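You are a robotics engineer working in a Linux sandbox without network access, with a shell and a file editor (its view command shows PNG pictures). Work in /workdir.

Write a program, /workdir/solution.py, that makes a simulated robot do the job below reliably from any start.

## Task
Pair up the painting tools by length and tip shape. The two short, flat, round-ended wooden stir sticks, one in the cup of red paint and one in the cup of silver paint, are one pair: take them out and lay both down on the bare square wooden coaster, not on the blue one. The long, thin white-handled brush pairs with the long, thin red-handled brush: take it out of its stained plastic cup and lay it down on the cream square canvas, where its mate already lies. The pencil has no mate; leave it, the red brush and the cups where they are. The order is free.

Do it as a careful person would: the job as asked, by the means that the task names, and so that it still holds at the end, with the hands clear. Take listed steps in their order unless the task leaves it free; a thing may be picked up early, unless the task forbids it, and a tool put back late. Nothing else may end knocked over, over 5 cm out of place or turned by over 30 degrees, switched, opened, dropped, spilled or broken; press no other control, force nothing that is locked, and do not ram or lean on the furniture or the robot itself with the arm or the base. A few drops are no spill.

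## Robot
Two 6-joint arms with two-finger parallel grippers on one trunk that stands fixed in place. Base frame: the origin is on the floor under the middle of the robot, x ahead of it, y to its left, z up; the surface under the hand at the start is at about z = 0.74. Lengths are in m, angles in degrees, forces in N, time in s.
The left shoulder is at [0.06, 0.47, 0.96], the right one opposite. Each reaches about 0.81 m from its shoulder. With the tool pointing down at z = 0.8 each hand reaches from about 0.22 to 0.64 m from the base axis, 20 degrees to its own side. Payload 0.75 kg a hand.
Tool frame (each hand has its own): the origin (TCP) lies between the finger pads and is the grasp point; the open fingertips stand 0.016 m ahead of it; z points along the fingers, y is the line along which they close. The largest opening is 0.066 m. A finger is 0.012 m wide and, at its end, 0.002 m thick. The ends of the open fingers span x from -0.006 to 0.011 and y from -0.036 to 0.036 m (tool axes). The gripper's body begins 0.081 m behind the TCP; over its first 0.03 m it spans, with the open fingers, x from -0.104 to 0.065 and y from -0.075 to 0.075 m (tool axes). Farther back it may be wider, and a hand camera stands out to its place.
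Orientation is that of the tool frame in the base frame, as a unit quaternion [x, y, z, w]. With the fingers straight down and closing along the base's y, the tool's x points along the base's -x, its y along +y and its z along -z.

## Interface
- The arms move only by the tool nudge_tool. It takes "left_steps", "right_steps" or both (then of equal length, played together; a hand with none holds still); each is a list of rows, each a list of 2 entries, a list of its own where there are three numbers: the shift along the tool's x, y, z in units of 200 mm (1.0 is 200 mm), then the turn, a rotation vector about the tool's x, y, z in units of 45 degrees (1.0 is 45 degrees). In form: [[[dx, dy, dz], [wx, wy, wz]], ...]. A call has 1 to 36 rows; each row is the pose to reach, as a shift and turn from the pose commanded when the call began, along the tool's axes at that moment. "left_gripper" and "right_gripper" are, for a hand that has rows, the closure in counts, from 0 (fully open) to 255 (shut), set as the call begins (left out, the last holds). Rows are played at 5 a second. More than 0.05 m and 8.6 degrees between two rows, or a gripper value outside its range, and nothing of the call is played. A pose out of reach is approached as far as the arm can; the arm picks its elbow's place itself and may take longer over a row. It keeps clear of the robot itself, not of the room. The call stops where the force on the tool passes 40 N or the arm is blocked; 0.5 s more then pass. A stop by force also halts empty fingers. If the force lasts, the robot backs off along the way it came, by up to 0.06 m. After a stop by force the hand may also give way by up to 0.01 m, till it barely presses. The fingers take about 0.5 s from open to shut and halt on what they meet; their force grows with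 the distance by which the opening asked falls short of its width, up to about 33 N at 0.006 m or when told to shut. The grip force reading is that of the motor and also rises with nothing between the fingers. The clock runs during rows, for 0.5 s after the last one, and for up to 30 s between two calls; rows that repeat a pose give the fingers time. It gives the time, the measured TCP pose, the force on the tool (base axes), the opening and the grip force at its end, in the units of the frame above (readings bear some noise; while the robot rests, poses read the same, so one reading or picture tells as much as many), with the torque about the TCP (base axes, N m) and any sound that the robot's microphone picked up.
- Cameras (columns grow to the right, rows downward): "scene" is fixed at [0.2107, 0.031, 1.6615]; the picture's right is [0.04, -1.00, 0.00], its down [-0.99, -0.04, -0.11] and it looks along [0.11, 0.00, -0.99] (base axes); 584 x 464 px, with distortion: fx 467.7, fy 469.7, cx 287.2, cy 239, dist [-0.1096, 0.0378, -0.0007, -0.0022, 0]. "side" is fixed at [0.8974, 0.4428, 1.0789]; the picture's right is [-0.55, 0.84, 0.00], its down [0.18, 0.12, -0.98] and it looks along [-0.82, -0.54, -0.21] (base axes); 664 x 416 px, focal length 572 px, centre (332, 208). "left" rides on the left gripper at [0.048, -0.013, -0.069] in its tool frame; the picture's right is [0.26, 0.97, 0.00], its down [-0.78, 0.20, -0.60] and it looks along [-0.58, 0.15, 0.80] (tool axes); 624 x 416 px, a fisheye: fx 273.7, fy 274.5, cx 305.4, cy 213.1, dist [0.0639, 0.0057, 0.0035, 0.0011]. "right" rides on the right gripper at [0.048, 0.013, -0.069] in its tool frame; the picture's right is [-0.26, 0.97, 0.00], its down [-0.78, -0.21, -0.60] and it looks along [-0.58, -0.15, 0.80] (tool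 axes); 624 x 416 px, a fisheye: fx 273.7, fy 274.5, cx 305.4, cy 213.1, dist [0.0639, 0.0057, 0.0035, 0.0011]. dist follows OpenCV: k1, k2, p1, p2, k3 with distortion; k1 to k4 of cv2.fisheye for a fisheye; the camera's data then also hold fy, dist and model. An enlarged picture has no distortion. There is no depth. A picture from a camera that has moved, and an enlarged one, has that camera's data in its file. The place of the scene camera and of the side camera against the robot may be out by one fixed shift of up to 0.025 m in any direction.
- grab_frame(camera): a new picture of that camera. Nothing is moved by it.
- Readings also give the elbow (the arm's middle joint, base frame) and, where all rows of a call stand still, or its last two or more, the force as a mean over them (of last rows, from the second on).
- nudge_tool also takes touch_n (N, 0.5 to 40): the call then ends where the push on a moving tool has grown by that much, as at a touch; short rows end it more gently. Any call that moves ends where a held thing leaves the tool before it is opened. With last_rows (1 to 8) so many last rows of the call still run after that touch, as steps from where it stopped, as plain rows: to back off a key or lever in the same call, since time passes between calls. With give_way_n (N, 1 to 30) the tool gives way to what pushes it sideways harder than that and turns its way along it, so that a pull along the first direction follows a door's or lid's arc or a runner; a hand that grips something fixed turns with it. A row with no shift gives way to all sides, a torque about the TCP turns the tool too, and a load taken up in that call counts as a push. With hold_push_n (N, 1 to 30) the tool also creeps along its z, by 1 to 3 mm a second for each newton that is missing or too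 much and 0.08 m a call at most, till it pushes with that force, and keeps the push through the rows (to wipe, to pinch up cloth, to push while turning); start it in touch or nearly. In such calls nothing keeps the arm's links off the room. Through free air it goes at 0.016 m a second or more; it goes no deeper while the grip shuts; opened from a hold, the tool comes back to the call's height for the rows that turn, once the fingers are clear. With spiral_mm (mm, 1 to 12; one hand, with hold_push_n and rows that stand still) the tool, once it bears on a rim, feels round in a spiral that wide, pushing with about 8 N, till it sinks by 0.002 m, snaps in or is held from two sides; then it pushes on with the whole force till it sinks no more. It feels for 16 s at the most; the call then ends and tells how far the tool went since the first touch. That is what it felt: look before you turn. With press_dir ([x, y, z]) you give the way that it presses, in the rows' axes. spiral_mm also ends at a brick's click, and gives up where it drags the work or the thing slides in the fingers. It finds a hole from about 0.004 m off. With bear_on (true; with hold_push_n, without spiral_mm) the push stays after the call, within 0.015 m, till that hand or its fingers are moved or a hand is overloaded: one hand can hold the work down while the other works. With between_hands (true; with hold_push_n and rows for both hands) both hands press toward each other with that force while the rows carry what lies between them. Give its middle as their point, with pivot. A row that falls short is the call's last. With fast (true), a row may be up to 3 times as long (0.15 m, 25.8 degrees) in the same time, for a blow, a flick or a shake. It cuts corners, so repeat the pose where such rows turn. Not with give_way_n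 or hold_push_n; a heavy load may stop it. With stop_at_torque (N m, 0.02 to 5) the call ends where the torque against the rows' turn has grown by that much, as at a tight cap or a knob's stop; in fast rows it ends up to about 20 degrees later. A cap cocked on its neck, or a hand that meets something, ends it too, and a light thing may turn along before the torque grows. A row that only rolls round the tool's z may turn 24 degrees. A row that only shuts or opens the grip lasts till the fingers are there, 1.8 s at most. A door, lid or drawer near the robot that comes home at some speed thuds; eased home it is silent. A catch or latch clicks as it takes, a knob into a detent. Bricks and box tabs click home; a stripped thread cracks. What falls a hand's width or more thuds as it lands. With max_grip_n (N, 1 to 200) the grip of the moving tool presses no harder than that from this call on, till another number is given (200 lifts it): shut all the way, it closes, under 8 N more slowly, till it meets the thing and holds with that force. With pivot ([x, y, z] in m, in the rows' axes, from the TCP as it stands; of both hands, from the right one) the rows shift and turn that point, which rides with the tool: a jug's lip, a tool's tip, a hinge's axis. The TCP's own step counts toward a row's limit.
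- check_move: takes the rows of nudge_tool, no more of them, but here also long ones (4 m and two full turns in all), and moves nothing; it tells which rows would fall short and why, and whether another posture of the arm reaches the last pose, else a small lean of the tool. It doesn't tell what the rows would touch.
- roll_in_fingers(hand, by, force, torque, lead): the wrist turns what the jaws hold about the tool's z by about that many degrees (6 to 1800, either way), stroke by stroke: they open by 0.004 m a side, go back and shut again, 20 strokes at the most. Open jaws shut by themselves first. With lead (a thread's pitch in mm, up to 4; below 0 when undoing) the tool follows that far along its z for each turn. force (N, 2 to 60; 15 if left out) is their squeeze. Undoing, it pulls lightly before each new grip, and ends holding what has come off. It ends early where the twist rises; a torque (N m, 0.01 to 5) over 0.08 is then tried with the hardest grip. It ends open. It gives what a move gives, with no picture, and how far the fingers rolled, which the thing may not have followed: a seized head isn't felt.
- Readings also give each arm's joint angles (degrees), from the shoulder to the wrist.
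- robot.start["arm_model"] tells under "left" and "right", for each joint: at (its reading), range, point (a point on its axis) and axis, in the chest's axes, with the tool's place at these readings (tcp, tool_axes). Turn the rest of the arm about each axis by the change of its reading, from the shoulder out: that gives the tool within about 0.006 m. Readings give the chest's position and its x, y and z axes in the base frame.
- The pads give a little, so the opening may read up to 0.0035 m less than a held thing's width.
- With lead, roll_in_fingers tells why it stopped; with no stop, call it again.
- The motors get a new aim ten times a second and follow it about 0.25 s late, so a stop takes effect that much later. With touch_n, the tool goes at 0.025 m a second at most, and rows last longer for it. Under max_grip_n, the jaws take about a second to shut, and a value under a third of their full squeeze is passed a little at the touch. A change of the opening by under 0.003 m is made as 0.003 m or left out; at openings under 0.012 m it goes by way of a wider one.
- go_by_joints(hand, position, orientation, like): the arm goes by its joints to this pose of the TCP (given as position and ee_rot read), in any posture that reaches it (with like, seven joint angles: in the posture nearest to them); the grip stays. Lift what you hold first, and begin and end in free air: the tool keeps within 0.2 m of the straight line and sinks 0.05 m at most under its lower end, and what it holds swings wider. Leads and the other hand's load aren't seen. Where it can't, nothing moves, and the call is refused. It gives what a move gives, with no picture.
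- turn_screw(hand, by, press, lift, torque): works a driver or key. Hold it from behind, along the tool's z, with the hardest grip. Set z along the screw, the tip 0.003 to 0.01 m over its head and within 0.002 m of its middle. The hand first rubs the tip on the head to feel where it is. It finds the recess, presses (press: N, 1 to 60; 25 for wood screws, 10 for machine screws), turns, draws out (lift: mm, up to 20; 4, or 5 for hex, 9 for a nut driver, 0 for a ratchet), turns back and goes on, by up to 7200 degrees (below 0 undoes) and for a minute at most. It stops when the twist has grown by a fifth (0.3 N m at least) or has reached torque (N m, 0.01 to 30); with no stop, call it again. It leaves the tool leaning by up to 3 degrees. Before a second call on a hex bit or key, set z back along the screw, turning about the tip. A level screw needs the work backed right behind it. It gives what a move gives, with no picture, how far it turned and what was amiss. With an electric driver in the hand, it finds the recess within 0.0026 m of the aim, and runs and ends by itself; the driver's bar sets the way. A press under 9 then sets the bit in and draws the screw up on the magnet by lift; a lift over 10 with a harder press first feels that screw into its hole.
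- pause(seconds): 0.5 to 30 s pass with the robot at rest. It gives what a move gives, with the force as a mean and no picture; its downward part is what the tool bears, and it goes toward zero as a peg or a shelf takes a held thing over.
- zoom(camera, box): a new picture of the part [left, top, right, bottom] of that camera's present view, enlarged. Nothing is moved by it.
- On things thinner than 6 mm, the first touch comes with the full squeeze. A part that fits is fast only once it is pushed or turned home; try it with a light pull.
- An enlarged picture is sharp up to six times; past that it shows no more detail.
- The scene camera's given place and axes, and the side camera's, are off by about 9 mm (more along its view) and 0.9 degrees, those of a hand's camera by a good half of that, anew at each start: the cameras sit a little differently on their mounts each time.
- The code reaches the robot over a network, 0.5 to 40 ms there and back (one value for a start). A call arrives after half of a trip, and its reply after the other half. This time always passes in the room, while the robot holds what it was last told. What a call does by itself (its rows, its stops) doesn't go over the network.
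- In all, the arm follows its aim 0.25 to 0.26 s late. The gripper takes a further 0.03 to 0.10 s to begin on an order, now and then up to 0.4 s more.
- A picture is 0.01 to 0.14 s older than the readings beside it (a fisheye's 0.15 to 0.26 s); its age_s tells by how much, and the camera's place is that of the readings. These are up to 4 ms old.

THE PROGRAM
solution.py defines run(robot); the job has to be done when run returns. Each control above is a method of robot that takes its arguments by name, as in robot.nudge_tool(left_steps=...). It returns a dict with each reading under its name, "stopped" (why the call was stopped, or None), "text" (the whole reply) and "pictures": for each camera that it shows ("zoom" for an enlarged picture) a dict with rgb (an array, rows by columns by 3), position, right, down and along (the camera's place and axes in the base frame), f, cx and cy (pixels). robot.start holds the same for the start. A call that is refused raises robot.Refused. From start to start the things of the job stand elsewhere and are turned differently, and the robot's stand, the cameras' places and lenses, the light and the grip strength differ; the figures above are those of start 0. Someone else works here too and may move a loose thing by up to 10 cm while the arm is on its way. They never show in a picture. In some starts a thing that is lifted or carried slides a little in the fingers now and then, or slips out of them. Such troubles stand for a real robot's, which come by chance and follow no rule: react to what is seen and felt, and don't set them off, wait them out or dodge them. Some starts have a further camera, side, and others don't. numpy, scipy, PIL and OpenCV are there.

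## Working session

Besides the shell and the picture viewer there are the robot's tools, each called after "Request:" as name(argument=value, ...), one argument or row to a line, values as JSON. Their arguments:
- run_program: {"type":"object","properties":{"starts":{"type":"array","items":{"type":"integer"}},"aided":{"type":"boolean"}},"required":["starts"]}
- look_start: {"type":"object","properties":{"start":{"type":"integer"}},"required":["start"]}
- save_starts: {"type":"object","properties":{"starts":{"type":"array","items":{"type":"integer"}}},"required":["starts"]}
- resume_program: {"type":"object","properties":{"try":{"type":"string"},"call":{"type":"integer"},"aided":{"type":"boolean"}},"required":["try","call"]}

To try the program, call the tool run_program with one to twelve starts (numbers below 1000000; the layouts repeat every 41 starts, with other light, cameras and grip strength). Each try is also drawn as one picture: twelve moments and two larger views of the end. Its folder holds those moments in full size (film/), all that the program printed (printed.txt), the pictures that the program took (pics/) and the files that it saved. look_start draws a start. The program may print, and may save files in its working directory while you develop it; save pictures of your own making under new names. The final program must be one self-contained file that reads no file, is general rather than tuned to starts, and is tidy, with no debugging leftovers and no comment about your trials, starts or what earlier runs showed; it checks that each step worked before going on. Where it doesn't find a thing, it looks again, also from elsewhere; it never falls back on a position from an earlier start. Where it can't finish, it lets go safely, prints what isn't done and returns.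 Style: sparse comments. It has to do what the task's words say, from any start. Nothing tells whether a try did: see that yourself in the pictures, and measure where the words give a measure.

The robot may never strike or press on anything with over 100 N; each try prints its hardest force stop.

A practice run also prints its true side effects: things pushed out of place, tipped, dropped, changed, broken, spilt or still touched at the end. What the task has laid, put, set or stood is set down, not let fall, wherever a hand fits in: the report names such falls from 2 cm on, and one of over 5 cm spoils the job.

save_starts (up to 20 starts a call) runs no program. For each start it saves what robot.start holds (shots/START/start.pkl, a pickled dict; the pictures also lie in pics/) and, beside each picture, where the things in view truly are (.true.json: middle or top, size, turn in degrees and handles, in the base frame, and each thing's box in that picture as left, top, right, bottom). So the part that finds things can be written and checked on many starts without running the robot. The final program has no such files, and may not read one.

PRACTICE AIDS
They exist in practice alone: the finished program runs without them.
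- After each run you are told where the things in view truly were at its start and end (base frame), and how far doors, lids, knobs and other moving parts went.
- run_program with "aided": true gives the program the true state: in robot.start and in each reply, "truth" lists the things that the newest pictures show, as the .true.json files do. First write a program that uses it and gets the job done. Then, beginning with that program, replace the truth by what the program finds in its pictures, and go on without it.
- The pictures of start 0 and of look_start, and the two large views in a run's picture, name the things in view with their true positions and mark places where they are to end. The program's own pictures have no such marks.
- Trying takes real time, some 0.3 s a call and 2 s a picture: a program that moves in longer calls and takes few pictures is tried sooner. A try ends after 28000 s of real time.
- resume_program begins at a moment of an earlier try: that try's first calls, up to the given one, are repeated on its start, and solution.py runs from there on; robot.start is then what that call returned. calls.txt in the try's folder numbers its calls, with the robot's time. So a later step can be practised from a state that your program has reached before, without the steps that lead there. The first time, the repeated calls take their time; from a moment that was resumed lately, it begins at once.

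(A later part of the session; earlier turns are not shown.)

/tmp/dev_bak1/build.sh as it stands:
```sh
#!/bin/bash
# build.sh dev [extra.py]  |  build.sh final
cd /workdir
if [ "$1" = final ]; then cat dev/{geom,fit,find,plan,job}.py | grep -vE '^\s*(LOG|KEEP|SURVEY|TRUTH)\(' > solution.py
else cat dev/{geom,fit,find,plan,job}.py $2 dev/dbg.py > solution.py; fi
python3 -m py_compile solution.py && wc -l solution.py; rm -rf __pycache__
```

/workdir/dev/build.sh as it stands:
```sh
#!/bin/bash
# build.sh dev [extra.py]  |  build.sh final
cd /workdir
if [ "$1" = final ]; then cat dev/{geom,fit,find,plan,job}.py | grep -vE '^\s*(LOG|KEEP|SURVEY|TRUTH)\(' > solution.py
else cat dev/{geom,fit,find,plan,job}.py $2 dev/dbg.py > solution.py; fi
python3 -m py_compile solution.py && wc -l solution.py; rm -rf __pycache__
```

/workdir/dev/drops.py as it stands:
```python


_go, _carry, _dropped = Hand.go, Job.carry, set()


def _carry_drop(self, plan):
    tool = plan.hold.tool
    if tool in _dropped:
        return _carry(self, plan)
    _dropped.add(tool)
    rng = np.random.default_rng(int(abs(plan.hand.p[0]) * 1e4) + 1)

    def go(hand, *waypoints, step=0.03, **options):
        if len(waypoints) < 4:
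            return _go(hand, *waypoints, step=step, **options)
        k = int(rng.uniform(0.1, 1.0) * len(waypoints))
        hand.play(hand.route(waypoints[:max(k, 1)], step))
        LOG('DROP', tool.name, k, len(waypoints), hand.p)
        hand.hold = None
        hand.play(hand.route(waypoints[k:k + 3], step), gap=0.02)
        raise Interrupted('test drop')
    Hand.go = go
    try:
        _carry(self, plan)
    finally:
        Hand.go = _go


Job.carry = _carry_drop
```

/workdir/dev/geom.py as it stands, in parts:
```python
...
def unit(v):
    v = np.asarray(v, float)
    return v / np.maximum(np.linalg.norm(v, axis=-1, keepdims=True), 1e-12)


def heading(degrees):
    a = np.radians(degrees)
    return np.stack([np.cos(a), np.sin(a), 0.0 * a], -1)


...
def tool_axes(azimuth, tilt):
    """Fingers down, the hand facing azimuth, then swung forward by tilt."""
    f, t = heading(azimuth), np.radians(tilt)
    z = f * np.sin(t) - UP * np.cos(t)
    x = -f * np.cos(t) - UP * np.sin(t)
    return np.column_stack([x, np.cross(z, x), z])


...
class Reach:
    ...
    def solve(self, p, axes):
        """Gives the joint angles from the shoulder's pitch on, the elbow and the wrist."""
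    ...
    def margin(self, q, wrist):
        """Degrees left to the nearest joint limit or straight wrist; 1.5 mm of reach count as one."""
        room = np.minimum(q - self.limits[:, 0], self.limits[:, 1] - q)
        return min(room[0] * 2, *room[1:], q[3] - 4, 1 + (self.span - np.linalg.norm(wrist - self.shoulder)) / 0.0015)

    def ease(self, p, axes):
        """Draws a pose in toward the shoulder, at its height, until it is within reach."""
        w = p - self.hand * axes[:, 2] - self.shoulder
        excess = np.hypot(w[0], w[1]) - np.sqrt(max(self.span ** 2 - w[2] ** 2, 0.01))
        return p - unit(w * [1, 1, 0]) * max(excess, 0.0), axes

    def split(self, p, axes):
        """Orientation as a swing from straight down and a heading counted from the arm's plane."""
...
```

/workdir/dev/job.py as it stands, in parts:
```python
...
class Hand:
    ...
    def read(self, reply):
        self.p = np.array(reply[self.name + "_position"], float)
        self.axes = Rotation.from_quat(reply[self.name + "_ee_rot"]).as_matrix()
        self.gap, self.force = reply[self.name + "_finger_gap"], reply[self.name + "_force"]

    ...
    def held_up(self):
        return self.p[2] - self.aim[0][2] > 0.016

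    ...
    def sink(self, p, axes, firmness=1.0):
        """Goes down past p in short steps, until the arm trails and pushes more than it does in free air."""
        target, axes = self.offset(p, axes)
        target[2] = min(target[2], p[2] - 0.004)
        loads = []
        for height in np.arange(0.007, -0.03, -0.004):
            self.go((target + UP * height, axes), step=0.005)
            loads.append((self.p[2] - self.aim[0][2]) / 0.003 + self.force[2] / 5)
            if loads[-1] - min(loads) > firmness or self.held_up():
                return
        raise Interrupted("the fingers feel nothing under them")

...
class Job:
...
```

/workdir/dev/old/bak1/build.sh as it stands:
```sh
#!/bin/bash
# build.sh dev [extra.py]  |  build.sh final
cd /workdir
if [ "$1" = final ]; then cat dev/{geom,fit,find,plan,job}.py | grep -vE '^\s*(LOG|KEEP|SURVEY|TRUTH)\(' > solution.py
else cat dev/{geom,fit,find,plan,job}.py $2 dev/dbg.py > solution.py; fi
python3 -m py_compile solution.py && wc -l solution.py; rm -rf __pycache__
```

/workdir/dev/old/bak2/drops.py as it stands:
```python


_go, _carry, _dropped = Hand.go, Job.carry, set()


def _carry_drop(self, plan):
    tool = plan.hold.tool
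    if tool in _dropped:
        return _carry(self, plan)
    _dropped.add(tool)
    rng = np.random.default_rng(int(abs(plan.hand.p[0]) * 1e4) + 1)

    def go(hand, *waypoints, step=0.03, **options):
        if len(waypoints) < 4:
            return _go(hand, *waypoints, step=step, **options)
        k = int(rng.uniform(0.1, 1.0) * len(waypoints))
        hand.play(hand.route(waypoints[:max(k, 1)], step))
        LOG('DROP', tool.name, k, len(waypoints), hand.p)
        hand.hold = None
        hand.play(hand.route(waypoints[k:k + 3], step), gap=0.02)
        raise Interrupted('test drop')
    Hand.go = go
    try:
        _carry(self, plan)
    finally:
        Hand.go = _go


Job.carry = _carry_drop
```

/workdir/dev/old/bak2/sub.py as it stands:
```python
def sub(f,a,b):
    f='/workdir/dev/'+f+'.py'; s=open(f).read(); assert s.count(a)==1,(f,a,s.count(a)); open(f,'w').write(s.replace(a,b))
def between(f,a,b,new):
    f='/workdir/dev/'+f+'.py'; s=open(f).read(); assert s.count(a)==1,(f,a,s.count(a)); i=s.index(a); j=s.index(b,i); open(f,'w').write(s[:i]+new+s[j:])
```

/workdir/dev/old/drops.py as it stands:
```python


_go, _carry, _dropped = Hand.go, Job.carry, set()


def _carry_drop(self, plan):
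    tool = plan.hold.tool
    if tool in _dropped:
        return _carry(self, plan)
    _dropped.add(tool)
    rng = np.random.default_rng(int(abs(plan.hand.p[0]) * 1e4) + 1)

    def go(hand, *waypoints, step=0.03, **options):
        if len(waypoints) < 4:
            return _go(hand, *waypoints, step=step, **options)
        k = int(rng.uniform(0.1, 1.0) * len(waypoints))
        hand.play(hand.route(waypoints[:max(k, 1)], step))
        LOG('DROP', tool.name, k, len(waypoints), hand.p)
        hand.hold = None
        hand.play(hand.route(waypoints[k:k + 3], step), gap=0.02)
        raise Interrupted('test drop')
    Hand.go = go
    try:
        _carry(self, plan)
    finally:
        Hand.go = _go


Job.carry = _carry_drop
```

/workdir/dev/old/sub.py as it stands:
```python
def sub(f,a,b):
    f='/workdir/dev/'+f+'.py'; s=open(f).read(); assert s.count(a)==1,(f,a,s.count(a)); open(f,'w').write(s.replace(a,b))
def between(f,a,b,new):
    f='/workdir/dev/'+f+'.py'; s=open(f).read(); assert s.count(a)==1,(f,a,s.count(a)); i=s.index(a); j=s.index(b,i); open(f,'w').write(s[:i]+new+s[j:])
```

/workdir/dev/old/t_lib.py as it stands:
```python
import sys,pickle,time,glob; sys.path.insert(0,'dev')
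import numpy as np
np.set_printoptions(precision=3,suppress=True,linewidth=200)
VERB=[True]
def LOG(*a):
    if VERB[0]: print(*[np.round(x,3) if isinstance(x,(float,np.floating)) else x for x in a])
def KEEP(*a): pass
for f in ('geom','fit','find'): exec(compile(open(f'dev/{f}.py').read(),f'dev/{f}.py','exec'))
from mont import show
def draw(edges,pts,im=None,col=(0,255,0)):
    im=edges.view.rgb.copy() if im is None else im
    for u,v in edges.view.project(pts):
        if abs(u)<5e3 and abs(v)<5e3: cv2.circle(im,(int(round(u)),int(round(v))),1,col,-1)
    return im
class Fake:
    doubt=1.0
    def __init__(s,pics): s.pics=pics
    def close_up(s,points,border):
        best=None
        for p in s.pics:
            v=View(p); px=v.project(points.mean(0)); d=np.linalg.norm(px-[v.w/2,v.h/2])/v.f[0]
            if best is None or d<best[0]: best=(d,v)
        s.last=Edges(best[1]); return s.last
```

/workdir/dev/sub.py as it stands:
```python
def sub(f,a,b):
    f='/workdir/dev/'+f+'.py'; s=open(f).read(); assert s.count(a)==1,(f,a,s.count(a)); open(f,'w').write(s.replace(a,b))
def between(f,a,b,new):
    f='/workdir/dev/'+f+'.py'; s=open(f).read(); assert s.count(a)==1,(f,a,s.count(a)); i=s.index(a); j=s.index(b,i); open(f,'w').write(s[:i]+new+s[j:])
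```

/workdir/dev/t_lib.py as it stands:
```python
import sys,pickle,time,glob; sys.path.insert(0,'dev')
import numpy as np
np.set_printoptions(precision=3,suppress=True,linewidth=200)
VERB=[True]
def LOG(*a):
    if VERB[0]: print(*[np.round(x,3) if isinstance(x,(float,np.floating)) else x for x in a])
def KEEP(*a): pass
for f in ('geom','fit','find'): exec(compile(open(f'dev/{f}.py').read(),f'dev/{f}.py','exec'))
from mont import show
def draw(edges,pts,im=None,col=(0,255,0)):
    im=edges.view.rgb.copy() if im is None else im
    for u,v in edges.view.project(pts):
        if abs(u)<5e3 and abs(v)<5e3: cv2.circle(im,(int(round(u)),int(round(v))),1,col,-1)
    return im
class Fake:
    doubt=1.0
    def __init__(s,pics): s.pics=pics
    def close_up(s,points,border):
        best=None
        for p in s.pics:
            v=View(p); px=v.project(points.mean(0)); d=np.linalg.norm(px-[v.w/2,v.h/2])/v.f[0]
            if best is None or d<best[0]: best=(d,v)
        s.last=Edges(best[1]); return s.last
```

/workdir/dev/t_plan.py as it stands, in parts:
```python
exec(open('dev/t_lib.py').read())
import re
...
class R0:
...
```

```bash
cd /workdir; cat > dev/t_down.py <<'EOF'
import glob,re,numpy as np
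nums=lambda l:[float(x) for x in re.findall(r'-?\d+\.?\d*(?:e-?\d+)?',l)]
rows=[];free=[]
for d in sorted(glob.glob('runs/0[23]*')):
    try: L=open(d+'/log.txt').read().split('\n')
    except: continue
    prev=[]
    for l in L:
        if l.startswith('  move'):
            n=nums(l); prev.append((n[3],n[6],n[11]))
            if n[6]>12: free.append((round(n[6],1),n[11],n[3],d[5:],n[-1]))
        if l.startswith('down'):
            n=nums(l); rows.append((round(n[2],1),d[5:],[(round(a,3),round(b,1),c) for a,b,c in prev[-3:]]))
print(len(rows),np.percentile([r[0] for r in rows],[0,5,50,95,100]))
for r in sorted(rows,reverse=True)[:14]: print(*r)
print('last fz',np.percentile([r[2][-1][2] for r in rows],[0,2,10,50,90,100]),'last lag',np.percentile([r[2][-1][1] for r in rows],[0,2,10,50,90,100]))
print('low fz'); 
for r in sorted(rows,key=lambda r:r[2][-1][2])[:10]: print(*r)
print('big lag')
for r in sorted(free,reverse=True):
    if r[0]>15 and r[1]<10: print(*r)
EOF
python3 dev/t_down.py; python3 - <<'EOF'
exec(open('/workdir/dev/t_plan.py').read().replace("open('dev/","open('/workdir/dev/"))
r=Job(R0).hands[0].reach; print(r.upper,r.fore,r.crank,r.hand,r.shoulder)
EOF
```

```text
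193 [-16.7   -6.34   0.7    5.14  26.9 ]
26.9 031_start137 [(0.787, 10.3, 9.6), (0.786, 17.6, 12.3), (0.786, 37.5, 22.8)]
22.4 031_start206 [(0.805, 7.4, 5.1), (0.788, 10.2, 6.9), (0.787, 25.6, 16.6)]
21.2 034_start102 [(0.8, 2.9, 3.4), (0.784, 4.0, 2.8), (0.784, 18.2, 4.3)]
16.7 021_start47 [(0.77, 7.1, 4.3), (0.768, 17.0, 14.0), (0.768, 20.8, 18.6)]
9.2 024_start61 [(0.77, 4.1, 1.5), (0.764, 6.4, 6.7), (0.764, 10.3, 7.9)]
8.5 024_start56 [(0.786, 6.1, 4.9), (0.778, 9.5, 5.1), (0.776, 11.5, 7.9)]
7.1 023_start2 [(0.78, 3.4, 1.9), (0.77, 6.4, 5.8), (0.767, 8.1, 9.0)]
6.5 021_start41 [(0.772, 8.8, 5.0), (0.768, 8.9, 4.9), (0.766, 11.5, 8.6)]
6.2 034_start83 [(0.775, -1.1, 5.0), (0.764, 4.2, 5.1), (0.763, 7.2, 7.6)]
5.2 024_start57 [(0.777, 2.4, 4.6), (0.762, 2.7, 4.6), (0.762, 6.2, 7.2)]
5.1 023_start7 [(0.783, -24.2, -8.0), (0.777, 2.7, 7.3), (0.777, 6.1, 8.5)]
3.8 034_start102 [(0.769, -19.3, -5.3), (0.769, 2.6, 5.3), (0.768, 4.8, 7.7)]
3.8 021_start43 [(0.766, 7.2, 4.5), (0.763, 7.9, 7.8), (0.761, 9.9, 7.0)]
3.7 023_start9 [(0.782, 0.4, 3.4), (0.767, 1.3, 3.3), (0.766, 4.7, 5.1)]
last fz [ 3.9    5.268  6.9    8.8   14.5   23.1  ] last lag [ 1.7    3.784  5.6    7.5   11.28  37.5  ]
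low fz
1.1 021_start51 [(0.768, 2.7, 4.0), (0.763, 2.3, 6.2), (0.763, 6.1, 3.9)]
21.2 034_start102 [(0.8, 2.9, 3.4), (0.784, 4.0, 2.8), (0.784, 18.2, 4.3)]
1.4 024_start60 [(0.779, 2.1, 3.3), (0.764, -1.1, 2.2), (0.764, 2.4, 4.9)]
3.7 023_start9 [(0.782, 0.4, 3.4), (0.767, 1.3, 3.3), (0.766, 4.7, 5.1)]
2.5 023_start9 [(0.766, 3.2, 5.7), (0.763, 4.5, 4.7), (0.762, 7.5, 5.3)]
1.2 020_start26 [(0.77, 3.1, 4.3), (0.766, 2.3, 5.2), (0.766, 6.2, 5.7)]
-0.3 024_start55 [(0.798, 6.7, 5.9), (0.795, 7.5, 5.9), (0.792, 8.7, 5.8)]
2.7 024_start55 [(0.779, 6.5, 3.0), (0.765, 3.1, 3.8), (0.764, 6.2, 5.9)]
1.7 034_start128 [(0.786, 8.6, 4.8), (0.764, 3.6, 3.4), (0.764, 7.3, 5.9)]
-0.1 020_start27 [(0.769, 3.0, 3.5), (0.765, 3.2, 5.2), (0.763, 4.9, 6.0)]
big lag
55.4 -3.3 0.847 023_start3 392.2
54.3 1.9 0.786 032_start206 179.0
47.9 0.7 0.782 020_start7 221.8
47.0 6.5 0.785 020_start21 246.8
42.8 5.5 0.786 020_start21 191.6
41.7 8.2 0.855 020_start7 285.4
41.1 7.2 0.781 020_start7 177.3
36.0 7.2 0.781 020_start7 257.3
35.3 7.2 0.785 020_start21 62.1
34.1 5.7 0.785 020_start21 89.0
33.7 6.0 0.785 020_start21 133.1
33.6 5.9 0.786 023_start27 401.9
30.3 5.5 0.785 031_start137 761.8
29.9 6.5 0.785 020_start21 162.2
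28.9 -3.8 0.768 020_start27 64.5
26.6 7.6 0.784 020_start21 219.0
25.7 1.5 0.787 031_start137 675.0
21.8 8.5 0.856 020_start7 284.7
20.9 6.0 0.781 020_start7 199.6
20.2 1.7 0.848 020_start7 121.5
19.1 9.6 0.76 022_start2 479.7
18.8 0.2 0.834 020_start13 365.4
18.3 1.3 0.76 022_start2 483.7
18.2 4.3 0.784 034_start102 84.3
17.5 6.6 0.759 022_start2 481.9
17.0 4.2 0.759 022_start2 400.6
16.8 9.9 0.757 022_start2 517.1
16.8 9.2 0.757 022_start2 515.0
16.8 4.5 0.855 022_start2 429.0
16.6 0.7 0.759 022_start2 404.5
16.4 6.4 0.854 022_start2 467.2
16.3 6.0 0.759 022_start2 402.7
16.3 4.5 0.763 022_start2 399.6
15.5 5.4 0.761 022_start2 478.2
15.4 9.1 0.759 022_start2 439.4
15.4 5.1 0.792 022_start2 469.4
0.30588501107442306 0.2999801493432524 11.245634497063989 0.19981564002850224 [ 0.06 -0.47  0.96]
```

```bash
cd /workdir; python3 - <<'EOF'
exec(open('dev/sub.py').read())
sub('job','''            if loads[-1] - min(loads) > firmness or self.held_up():
                return
''','''            only_friction = self.p[2] - p[2] > 0.012 and self.force[2] < 9
            if (loads[-1] - min(loads) > firmness or self.held_up()) and not only_friction:
                return
''')
sub('geom','''        excess = np.hypot(w[0], w[1]) - np.sqrt(max(self.span ** 2 - w[2] ** 2, 0.01))
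        return p - unit(w * [1, 1, 0]) * max(excess, 0.0), axes
''','''        farthest = np.sqrt(max(self.span ** 2 - w[2] ** 2, 0.01))
        up, out, _ = self.upper * heading(self.limits[0, 1] + self.crank - 0.5)
        if w[2] < up * self.span / self.upper:
            farthest = min(farthest, out + np.sqrt(max(self.fore ** 2 - (w[2] - up) ** 2, 0.0)))
        return p - unit(w * [1, 1, 0]) * max(np.hypot(w[0], w[1]) - farthest, 0.0), axes
''')
EOF
python3 - <<'EOF'
exec(open('/workdir/dev/t_plan.py').read().replace("open('dev/","open('/workdir/dev/"))
r=Job(R0).hands[0].reach
for z in (0.76,0.8,0.9,1.0):
  for t in (0,30,55):
    p,a=r.ease(np.array([0.9,-0.2,z]),tool_axes(20,t)); q,e,w=r.solve(p,a); print(z,t,p,q.round(1),round(r.margin(q,w),1))
EOF
grep -h "out of reach" runs/03[2-4]*/log.txt | cut -c1-170 | head -20
```

```text
0.76 0 [ 0.629 -0.287  0.76 ] [69.5 30.   0.  80.5 -2.2] 1.0
0.76 30 [ 0.718 -0.257  0.76 ] [69.5 35.2  1.7 45.3 -3.4] 1.0
0.76 55 [ 0.758 -0.244  0.76 ] [ 69.5  47.2  14.9   8.6 -16.2] 1.0
0.8 0 [ 0.632 -0.286  0.8  ] [68.5 24.4  0.  87.1 -2.2] 1.0
0.8 30 [ 0.726 -0.255  0.8  ] [69.5 27.5  1.5 53.1 -3.1] 1.0
0.8 55 [ 0.774 -0.239  0.8  ] [69.5 38.9  7.7 16.8 -8.9] 1.0
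0.9 0 [ 0.617 -0.291  0.9  ] [58.8 24.4  0.  96.8 -2.2] 1.0
0.9 30 [ 0.718 -0.258  0.9  ] [61.4 24.4  1.4 64.2 -2.7] 1.0
0.9 55 [ 0.786 -0.236  0.9  ] [67.  24.4  4.  33.6 -4.9] 1.0
1.0 0 [ 0.586 -0.301  1.   ] [ 48.8  24.4   0.  106.8  -2.2] 1.0
1.0 30 [ 0.691 -0.266  1.   ] [51.5 24.4  1.3 74.1 -2.5] 1.0
1.0 55 [ 0.769 -0.241  1.   ] [57.4 24.4  3.2 43.3 -3.9] 1.0
TEXT left hand out of reach, approached as far as the arm can: row 2 (row 2: joint 2 at its end (1 is at the shoulder); short by 0.006 m and 0.0 degrees) | left joints al
TEXT right hand out of reach, approached as far as the arm can: row 1 (row 1: joint 2 at its end (1 is at the shoulder); short by 0.005 m and 0.0 degrees) | right joints 
TEXT right hand out of reach, approached as far as the arm can: row 2 (row 2: joint 2 at its end (1 is at the shoulder); short by 0.006 m and 0.0 degrees) | right joints 
```

```bash
cd /workdir; dev/build.sh dev; grep -c "left the tool" runs/0*/log.txt | grep -v ":0"; for d in runs/0*; do [ -s $d/printed.txt ] && echo "$d: $(sort $d/printed.txt | uniq -c | sort -rn | head -3 | tr '\n' ';' | cut -c1-200)"; done | grep -vE "runs/00[3-5]|test drop" | tail -30
```

```text
1720 solution.py
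runs/010_start21/log.txt:2
runs/014_start13/log.txt:8
runs/015_start13/log.txt:2
runs/016_start13/log.txt:2
runs/019_start13/log.txt:12
runs/020_start13/log.txt:6
runs/020_start21/log.txt:4
runs/020_start27/log.txt:2
runs/020_start7/log.txt:4
runs/023_start3/log.txt:6
runs/023_start7/log.txt:2
runs/032_start206/log.txt:2
runs/006_start1:       1 laid silver stir stick [-0.003 -0.012  0.001] 90;      1 laid red stir stick [-0.015 -0.005  0.001] 90;      1 laid art brush [ 0.003 -0.003  0.004] 90;
runs/006_start2:       1 laid silver stir stick [-0.007 -0.002  0.001] 90;      1 laid red stir stick [-0.013 -0.001  0.001] 90;      1 laid art brush [-0.012  0.002  0.004] 90;
runs/006_start3:       1 laid silver stir stick [-0.006 -0.011  0.001] 90;      1 laid red stir stick [ 0.002 -0.011  0.001] 90;      1 laid art brush [-0.004 -0.006  0.004] 90;
runs/006_start4:       1 laid silver stir stick [-0.009  0.009  0.001] 90;      1 laid red stir stick [-0.008 -0.001  0.001] 90;      1 laid art brush [ 0.002 -0.001  0.004] 90;
runs/006_start5:       1 laid silver stir stick [-0.008 -0.004  0.001] 90;      1 laid red stir stick [-0.011 -0.009  0.001] 90;      1 laid art brush [0.005 0.002 0.004] 90;
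runs/006_start6:       1 laid silver stir stick [-0.009 -0.005  0.001] 90;      1 laid red stir stick [ 0.006 -0.006  0.002] 89;      1 laid art brush [ 0.011 -0.006  0.004] 90;
runs/007_start7:       4 red stir stick: it is not where it was seen;      1 red stir stick: stopped in row 1 (left hand): the force on the tool passed its limit at 40 N (the readings are from after the stop); the com
runs/010_start21:       1 red stir stick: it slipped out of the fingers;      1 Not done: the red stir stick is not seen lying on the wooden coaster.;
runs/013_start21:       1 open None 0.066 0.0 [0.346, 0.089, 0.791] -45.0 36 [0.328 0.079 0.815];      1 lifted None 0.0064 28.4 [0.326, 0.086, 0.862] -56.0 35 [0.31  0.07  0.888];      1 closed None 0.0064 28.4 [0.343
runs/014_start13:       6 silver stir stick: it is not where it was seen;      4 red stir stick: it slipped out of the fingers;      2 red stir stick: the fingers missed it;
runs/015_start13:       1 9 (0.04, 90, 0, 30, 1.0, 0) right 90 OK gap 0.0084 depth 18.1 tilt 89 91 [0.791, 0.794];      1 8 (0.02, 90, 0, 15, 1.0, 0) right 90 FAIL it slipped out of the fingers 0.0086;      1 7 (0.04, 
runs/015_start4:       1 9 unreachable;      1 8 unreachable;      1 7 unreachable;
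runs/016_start13:       1 9 unreachable;      1 8 unreachable;      1 7 unreachable;
runs/017_start13:       1 9 unreachable;      1 8 unreachable;      1 7 unreachable;
runs/017_start4:       1 9 unreachable;      1 8 unreachable;      1 7 unreachable;
runs/017_start45:       1 9 unreachable;      1 8 unreachable;      1 7 unreachable;
runs/017_start54:       1 9 unreachable;      1 8 unreachable;      1 7 unreachable;
runs/018_start4:       1 (np.float64(1.9352966174268225), array([ 0.36, -0.36,  0.74]), -60);      1 (0.057, 66, 0, 15, 1.3, 0) OK 0.009 depth 19 tilt 90 90;      1 (0.04, 66, 0, 15, 1.3, 0) OK 0.0086 depth 20 tilt 90
runs/019_start13:       4 red stir stick: it slipped out of the fingers;      2 right hand: it slipped out of the fingers;      2 red stir stick: the fingers missed it;
runs/020_start21:       3 white brush: stopped in row 3 (left hand): the force on the tool passed its limit at 40 N (the readings are from after the stop); the commanded pose is now the measured one;      2 white brush
runs/022_start2:       1 probe [[741.7, 750.7], [747.8, 740.3], [740.6, 742.7]] eps 1.3;      1 lost;      1 5 (0.057, 102, -15, 0) OK gap 0.0084 depth 18.5;
runs/024_start60:       1 Not done: the white brush is not seen lying on the canvas.;
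runs/031_start137:       6 silver stir stick: it is not where it was seen;      1 silver stir stick: stopped in row 5 (left hand): the force on the tool passed its limit at 40 N (the readings are from after the stop); t
runs/031_start206:       1 red stir stick: the fingers missed it;      1 red stir stick: it is not where it was seen;
runs/032_start206:       1 silver stir stick: the arm fell short;      1 silver stir stick: stopped in row 6 (right hand): the force on the tool passed its limit at 40 N (the readings are from after the stop); the comma
runs/033_start206:       1 silver stir stick: the fingers missed it;
```

```bash
cd /workdir; mkdir -p dev/old/bak5; cp dev/{geom,fit,find,plan,job}.py dev/old/bak5/; dev/build.sh dev dev/drops.py
```

```text
1749 solution.py
```

Request:
run_program(
  starts=[5,10,14,19],
)

```text
start 5: the program ran to its end; ended at 359 s after 220 calls; force stops 0; side effects: none; picture: runs/035_start5/film.png
truly, at the start (base frame, m): red stir stick middle [0.296, 0.039, 0.791], turned -45.0 degrees; square coaster middle [0.552, 0.038, 0.743], turned 1.0 degrees; silver stir stick middle [0.333, -0.127, 0.791], turned 11.0 degrees; art brush middle [0.504, 0.158, 0.814], turned 110.0 degrees; stretched canvas middle [0.31, 0.25, 0.758], turned -90.0 degrees; craft brush middle [0.348, 0.25, 0.78], turned -90.0 degrees; silver paint cup middle [0.33, -0.11, 0.768], turned -90.0 degrees; gold paint flip lid middle [0.532, 0.346, 0.836], turned to -0.0 degrees (shut 0.0, open 150.0); gold paint cap middle [0.532, 0.346, 0.824], turned -1.0 degrees; stained cup middle [0.48, 0.15, 0.771], turned -90.0 degrees; red paint cup middle [0.31, 0.05, 0.768], turned -30.0 degrees; pencil middle [0.3, -0.2, 0.744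], turned -90.0 degrees; pearl paint flip lid middle [0.557, 0.402, 0.836], turned to -0.0 degrees (shut 0.0, open 150.0); gold paint bottle middle [0.532, 0.346, 0.784], turned -1.0 degrees; pearl paint cap middle [0.557, 0.402, 0.824], turned -5.0 degrees; pearl paint bottle middle [0.557, 0.402, 0.784], turned -5.0 degrees
truly, at the end (base frame, m): red stir stick middle [0.56, 0.036, 0.747], turned -89.0 degrees; square coaster middle [0.549, 0.063, 0.743], turned -4.0 degrees; silver stir stick middle [0.557, 0.07, 0.747], turned 91.0 degrees; art brush middle [0.304, 0.228, 0.78], turned -77.0 degrees; stretched canvas middle [0.303, 0.253, 0.758], turned -90.0 degrees; black paint flip lid middle [0.455, -0.735, 0.836], turned to -0.0 degrees (shut 0.0, open 150.0); black paint cap middle [0.455, -0.735, 0.824], turned -115.0 degrees; white paint flip lid middle [0.501, -0.7, 0.836], turned to -0.0 degrees (shut 0.0, open 150.0); white paint cap middle [0.501, -0.7, 0.824], turned -101.0 degrees; blue paint flip lid middle [0.547, -0.665, 0.836], turned to -0.0 degrees (shut 0.0, open 150.0); black paint bottle middle [0.455, -0.735, 0.784], turned -115.0 degrees; blue paint cap middle [0.547, -0.665, 0.824], turned -87.0 degrees; kitchen scale tare button middle [0.458, -0.44, 0.759], slid to -0.0 (shut 0.0, open 0.002); white paint bottle middle [0.501, -0.7, 0.784], turned -101.0 degrees; round blank middle [0.505, -0.555, 0.743], turned -90.0 degrees; blue paint bottle middle [0.547, -0.665, 0.784], turned -87.0 degrees
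truly, parts that move: gold paint flip lid turns from 0 (shut) to 150 (open) degrees: -0 at the start, -0 to -0 on the way, -0 at the end; pearl paint flip lid turns from 0 (shut) to 150 (open) degrees: -0 at the start, -0 to -0 on the way, -0 at the end; black paint flip lid turns from 0 (shut) to 150 (open) degrees: -0 at the start, -0 to -0 on the way, -0 at the end; white paint flip lid turns from 0 (shut) to 150 (open) degrees: -0 at the start, -0 to -0 on the way, -0 at the end; kitchen scale tare button slides from 0 (shut) to 2 (open) mm: -0 at the start, -0 to -0 on the way, -0 at the end; blue paint flip lid turns from 0 (shut) to 150 (open) degrees: -0 at the start, -0 to -0 on the way, -0 at the end
white brush: test drop
white brush: the fingers missed it
silver stir stick: test drop
silver stir stick: the fingers missed it
red stir stick: test drop

start 10: the program ran to its end; ended at 295 s after 187 calls; force stops 0; side effects: art brush was let fall 5 cm into its place; picture: runs/035_start10/film.png
truly, at the start (base frame, m): red stir stick middle [0.296, 0.039, 0.791], turned -45.0 degrees; square coaster middle [0.496, -0.013, 0.743], turned -127.0 degrees; silver stir stick middle [0.333, -0.127, 0.791], turned 11.0 degrees; art brush middle [0.504, 0.158, 0.814], turned 110.0 degrees; stretched canvas middle [0.31, 0.25, 0.758], turned -90.0 degrees; silver paint cup middle [0.33, -0.11, 0.768], turned -90.0 degrees; red paint cup middle [0.31, 0.05, 0.768], turned -30.0 degrees; pencil middle [0.3, -0.2, 0.744], turned -90.0 degrees; sponge middle [0.495, -0.225, 0.756]; craft brush middle [0.348, 0.25, 0.78], turned -90.0 degrees; stained cup middle [0.48, 0.15, 0.771], turned -90.0 degrees; sanding block middle [0.595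, -0.225, 0.755], turned -86.0 degrees; gold paint flip lid middle [0.532, 0.346, 0.836], turned to -0.0 degrees (shut 0.0, open 150.0); gold paint cap middle [0.532, 0.346, 0.824], turned -1.0 degrees; gold paint bottle middle [0.532, 0.346, 0.784], turned -1.0 degrees; pearl paint flip lid middle [0.557, 0.402, 0.836], turned to -0.0 degrees (shut 0.0, open 150.0)
truly, at the end (base frame, m): red stir stick middle [0.498, 0.015, 0.747], turned -95.0 degrees; square coaster middle [0.495, -0.011, 0.743], turned -127.0 degrees; silver stir stick middle [0.5, -0.019, 0.747], turned -83.0 degrees; art brush middle [0.28, 0.307, 0.78], turned -94.0 degrees; stretched canvas middle [0.308, 0.255, 0.758], turned -90.0 degrees; black paint flip lid middle [0.455, -0.735, 0.836], turned to -0.0 degrees (shut 0.0, open 150.0); black paint cap middle [0.455, -0.735, 0.824], turned -115.0 degrees; white paint flip lid middle [0.501, -0.7, 0.836], turned to -0.0 degrees (shut 0.0, open 150.0); white paint cap middle [0.501, -0.7, 0.824], turned -101.0 degrees; blue paint flip lid middle [0.547, -0.665, 0.836], turned to -0.0 degrees (shut 0.0, open 150.0); black paint bottle middle [0.455, -0.735, 0.784], turned -115.0 degrees; blue paint cap middle [0.547, -0.665, 0.824], turned -87.0 degrees; kitchen scale tare button middle [0.458, -0.44, 0.759], slid to -0.0 (shut 0.0, open 0.002); white paint bottle middle [0.501, -0.7, 0.784], turned -101.0 degrees; round blank middle [0.505, -0.555, 0.743], turned -90.0 degrees; blue paint bottle middle [0.547, -0.665, 0.784], turned -87.0 degrees
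truly, parts that move: gold paint flip lid turns from 0 (shut) to 150 (open) degrees: -0 at the start, -0 to -0 on the way, -0 at the end; pearl paint flip lid turns from 0 (shut) to 150 (open) degrees: -0 at the start, -0 to -0 on the way, -0 at the end; black paint flip lid turns from 0 (shut) to 150 (open) degrees: -0 at the start, -0 to -0 on the way, -0 at the end; white paint flip lid turns from 0 (shut) to 150 (open) degrees: -0 at the start, -0 to -0 on the way, -0 at the end; blue paint flip lid turns from 0 (shut) to 150 (open) degrees: -0 at the start, -0 to -0 on the way, -0 at the end; kitchen scale tare button slides from 0 (shut) to 2 (open) mm: -0 at the start, -0 to -0 on the way, -0 at the end
white brush: test drop
white brush: the fingers missed it
silver stir stick: test drop
red stir stick: test drop

start 14: the program ran to its end; ended at 393 s after 239 calls; force stops 1, the hardest at 40 N; side effects: none; picture: runs/035_start14/film.png
truly, at the start (base frame, m): red stir stick middle [0.346, 0.039, 0.791], turned -45.0 degrees; square coaster middle [0.571, -0.049, 0.743], turned 42.0 degrees; silver stir stick middle [0.383, -0.127, 0.791], turned 11.0 degrees; art brush middle [0.554, 0.158, 0.814], turned 110.0 degrees; stretched canvas middle [0.36, 0.25, 0.758], turned -90.0 degrees; silver paint cup middle [0.38, -0.11, 0.768], turned -90.0 degrees; red paint cup middle [0.36, 0.05, 0.768], turned -30.0 degrees; pencil middle [0.35, -0.2, 0.744], turned -90.0 degrees; craft brush middle [0.398, 0.25, 0.78], turned -90.0 degrees; sponge middle [0.545, -0.225, 0.756]; stained cup middle [0.53, 0.15, 0.771], turned -90.0 degrees; gold paint flip lid middle [0.582, 0.346, 0.836], turned to -0.0 degrees (shut 0.0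, open 150.0); gold paint cap middle [0.582, 0.346, 0.824], turned -1.0 degrees; pearl paint flip lid middle [0.607, 0.402, 0.836], turned to -0.0 degrees (shut 0.0, open 150.0); sanding block middle [0.645, -0.225, 0.755], turned -86.0 degrees; gold paint bottle middle [0.582, 0.346, 0.784], turned -1.0 degrees
truly, at the end (base frame, m): red stir stick middle [0.564, -0.048, 0.747], turned 109.0 degrees; square coaster middle [0.567, -0.058, 0.743], turned 44.0 degrees; silver stir stick middle [0.565, -0.074, 0.747], turned 110.0 degrees; art brush middle [0.35, 0.21, 0.78], turned 80.0 degrees; stretched canvas middle [0.36, 0.251, 0.758], turned -90.0 degrees; black paint flip lid middle [0.505, -0.735, 0.836], turned to -0.0 degrees (shut 0.0, open 150.0); black paint cap middle [0.505, -0.735, 0.824], turned -115.0 degrees; white paint flip lid middle [0.551, -0.7, 0.836], turned to -0.0 degrees (shut 0.0, open 150.0); white paint cap middle [0.551, -0.7, 0.824], turned -101.0 degrees; black paint bottle middle [0.505, -0.735, 0.784], turned -115.0 degrees; blue paint flip lid middle [0.597, -0.665, 0.836], turned to -0.0 degrees (shut 0.0, open 150.0); kitchen scale tare button middle [0.508, -0.44, 0.759], slid to -0.0 (shut 0.0, open 0.002); blue paint cap middle [0.597, -0.665, 0.824], turned -87.0 degrees; white paint bottle middle [0.551, -0.7, 0.784], turned -101.0 degrees; round blank middle [0.555, -0.555, 0.743], turned -90.0 degrees; blue paint bottle middle [0.597, -0.665, 0.784], turned -87.0 degrees
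truly, parts that move: gold paint flip lid turns from 0 (shut) to 150 (open) degrees: -0 at the start, -0 to -0 on the way, -0 at the end; pearl paint flip lid turns from 0 (shut) to 150 (open) degrees: -0 at the start, -0 to -0 on the way, -0 at the end; kitchen scale tare button slides from 0 (shut) to 2 (open) mm: -0 at the start, -0 to -0 on the way, -0 at the end; black paint flip lid turns from 0 (shut) to 150 (open) degrees: -0 at the start, -0 to -0 on the way, -0 at the end; white paint flip lid turns from 0 (shut) to 150 (open) degrees: -0 at the start, -0 to -0 on the way, -0 at the end; blue paint flip lid turns from 0 (shut) to 150 (open) degrees: -0 at the start, -0 to -0 on the way, -0 at the end
white brush: test drop
silver stir stick: test drop
silver stir stick: stopped in row 1 (right hand): the force on the tool passed its limit at 40 N (the readings are from after the stop); the commanded pose is now the measured one
silver stir stick: the fingers missed it
silver stir stick: the fingers missed it
red stir stick: test drop

start 19: the program ran to its end; ended at 337 s after 204 calls; force stops 0; side effects: none; picture: runs/035_start19/film.png
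truly, at the start (base frame, m): red stir stick middle [0.296, 0.089, 0.791], turned -45.0 degrees; square coaster middle [0.466, 0.076, 0.743], turned 148.0 degrees; silver stir stick middle [0.333, -0.077, 0.791], turned 11.0 degrees; art brush middle [0.504, 0.208, 0.814], turned 110.0 degrees; stretched canvas middle [0.31, 0.3, 0.758], turned -90.0 degrees; silver paint cup middle [0.33, -0.06, 0.768], turned -90.0 degrees; red paint cup middle [0.31, 0.1, 0.768], turned -30.0 degrees; gold paint flip lid middle [0.532, 0.396, 0.836], turned to -0.0 degrees (shut 0.0, open 150.0); gold paint cap middle [0.532, 0.396, 0.824], turned -1.0 degrees; craft brush middle [0.348, 0.3, 0.78], turned -90.0 degrees; pencil middle [0.3, -0.15, 0.744], turned -90.0 degrees; pearl paint flip lid middle [0.557, 0.452, 0.836], turned to -0.0 degrees (shut 0.0, open 150.0); pearl paint cap middle [0.557, 0.452, 0.824], turned -5.0 degrees; gold paint bottle middle [0.532, 0.396, 0.784], turned -1.0 degrees; stained cup middle [0.48, 0.2, 0.771], turned -90.0 degrees; sponge middle [0.495, -0.175, 0.756]
truly, at the end (base frame, m): red stir stick middle [0.468, 0.066, 0.747], turned 110.0 degrees; square coaster middle [0.465, 0.078, 0.743], turned 148.0 degrees; silver stir stick middle [0.46, 0.093, 0.747], turned -59.0 degrees; art brush middle [0.304, 0.258, 0.78], turned 82.0 degrees; stretched canvas middle [0.309, 0.301, 0.758], turned -90.0 degrees; black paint flip lid middle [0.455, -0.685, 0.836], turned to -0.0 degrees (shut 0.0, open 150.0); black paint cap middle [0.455, -0.685, 0.824], turned -115.0 degrees; white paint flip lid middle [0.501, -0.65, 0.836], turned to -0.0 degrees (shut 0.0, open 150.0); white paint cap middle [0.501, -0.65, 0.824], turned -101.0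 degrees; black paint bottle middle [0.455, -0.685, 0.784], turned -115.0 degrees; blue paint flip lid middle [0.547, -0.615, 0.836], turned to -0.0 degrees (shut 0.0, open 150.0); blue paint cap middle [0.547, -0.615, 0.824], turned -87.0 degrees; white paint bottle middle [0.501, -0.65, 0.784], turned -101.0 degrees; pearl paint flip lid middle [0.557, 0.452, 0.836], turned to -0.0 degrees (shut 0.0, open 150.0); blue paint bottle middle [0.547, -0.615, 0.784], turned -87.0 degrees; kitchen scale tare button middle [0.458, -0.39, 0.759], slid to -0.0 (shut 0.0, open 0.002)
truly, parts that move: gold paint flip lid turns from 0 (shut) to 150 (open) degrees: -0 at the start, -0 to -0 on the way, -0 at the end; pearl paint flip lid turns from 0 (shut) to 150 (open) degrees: -0 at the start, -0 to -0 on the way, -0 at the end; black paint flip lid turns from 0 (shut) to 150 (open) degrees: -0 at the start, -0 to -0 on the way, -0 at the end; white paint flip lid turns from 0 (shut) to 150 (open) degrees: -0 at the start, -0 to -0 on the way, -0 at the end; kitchen scale tare button slides from 0 (shut) to 2 (open) mm: -0 at the start, -0 to -0 on the way, -0 at the end; blue paint flip lid turns from 0 (shut) to 150 (open) degrees: -0 at the start, -0 to -0 on the way, -0 at the end
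white brush: test drop
silver stir stick: test drop
red stir stick: test drop
red stir stick: it slipped out of the fingers
red stir stick: the fingers missed it
```

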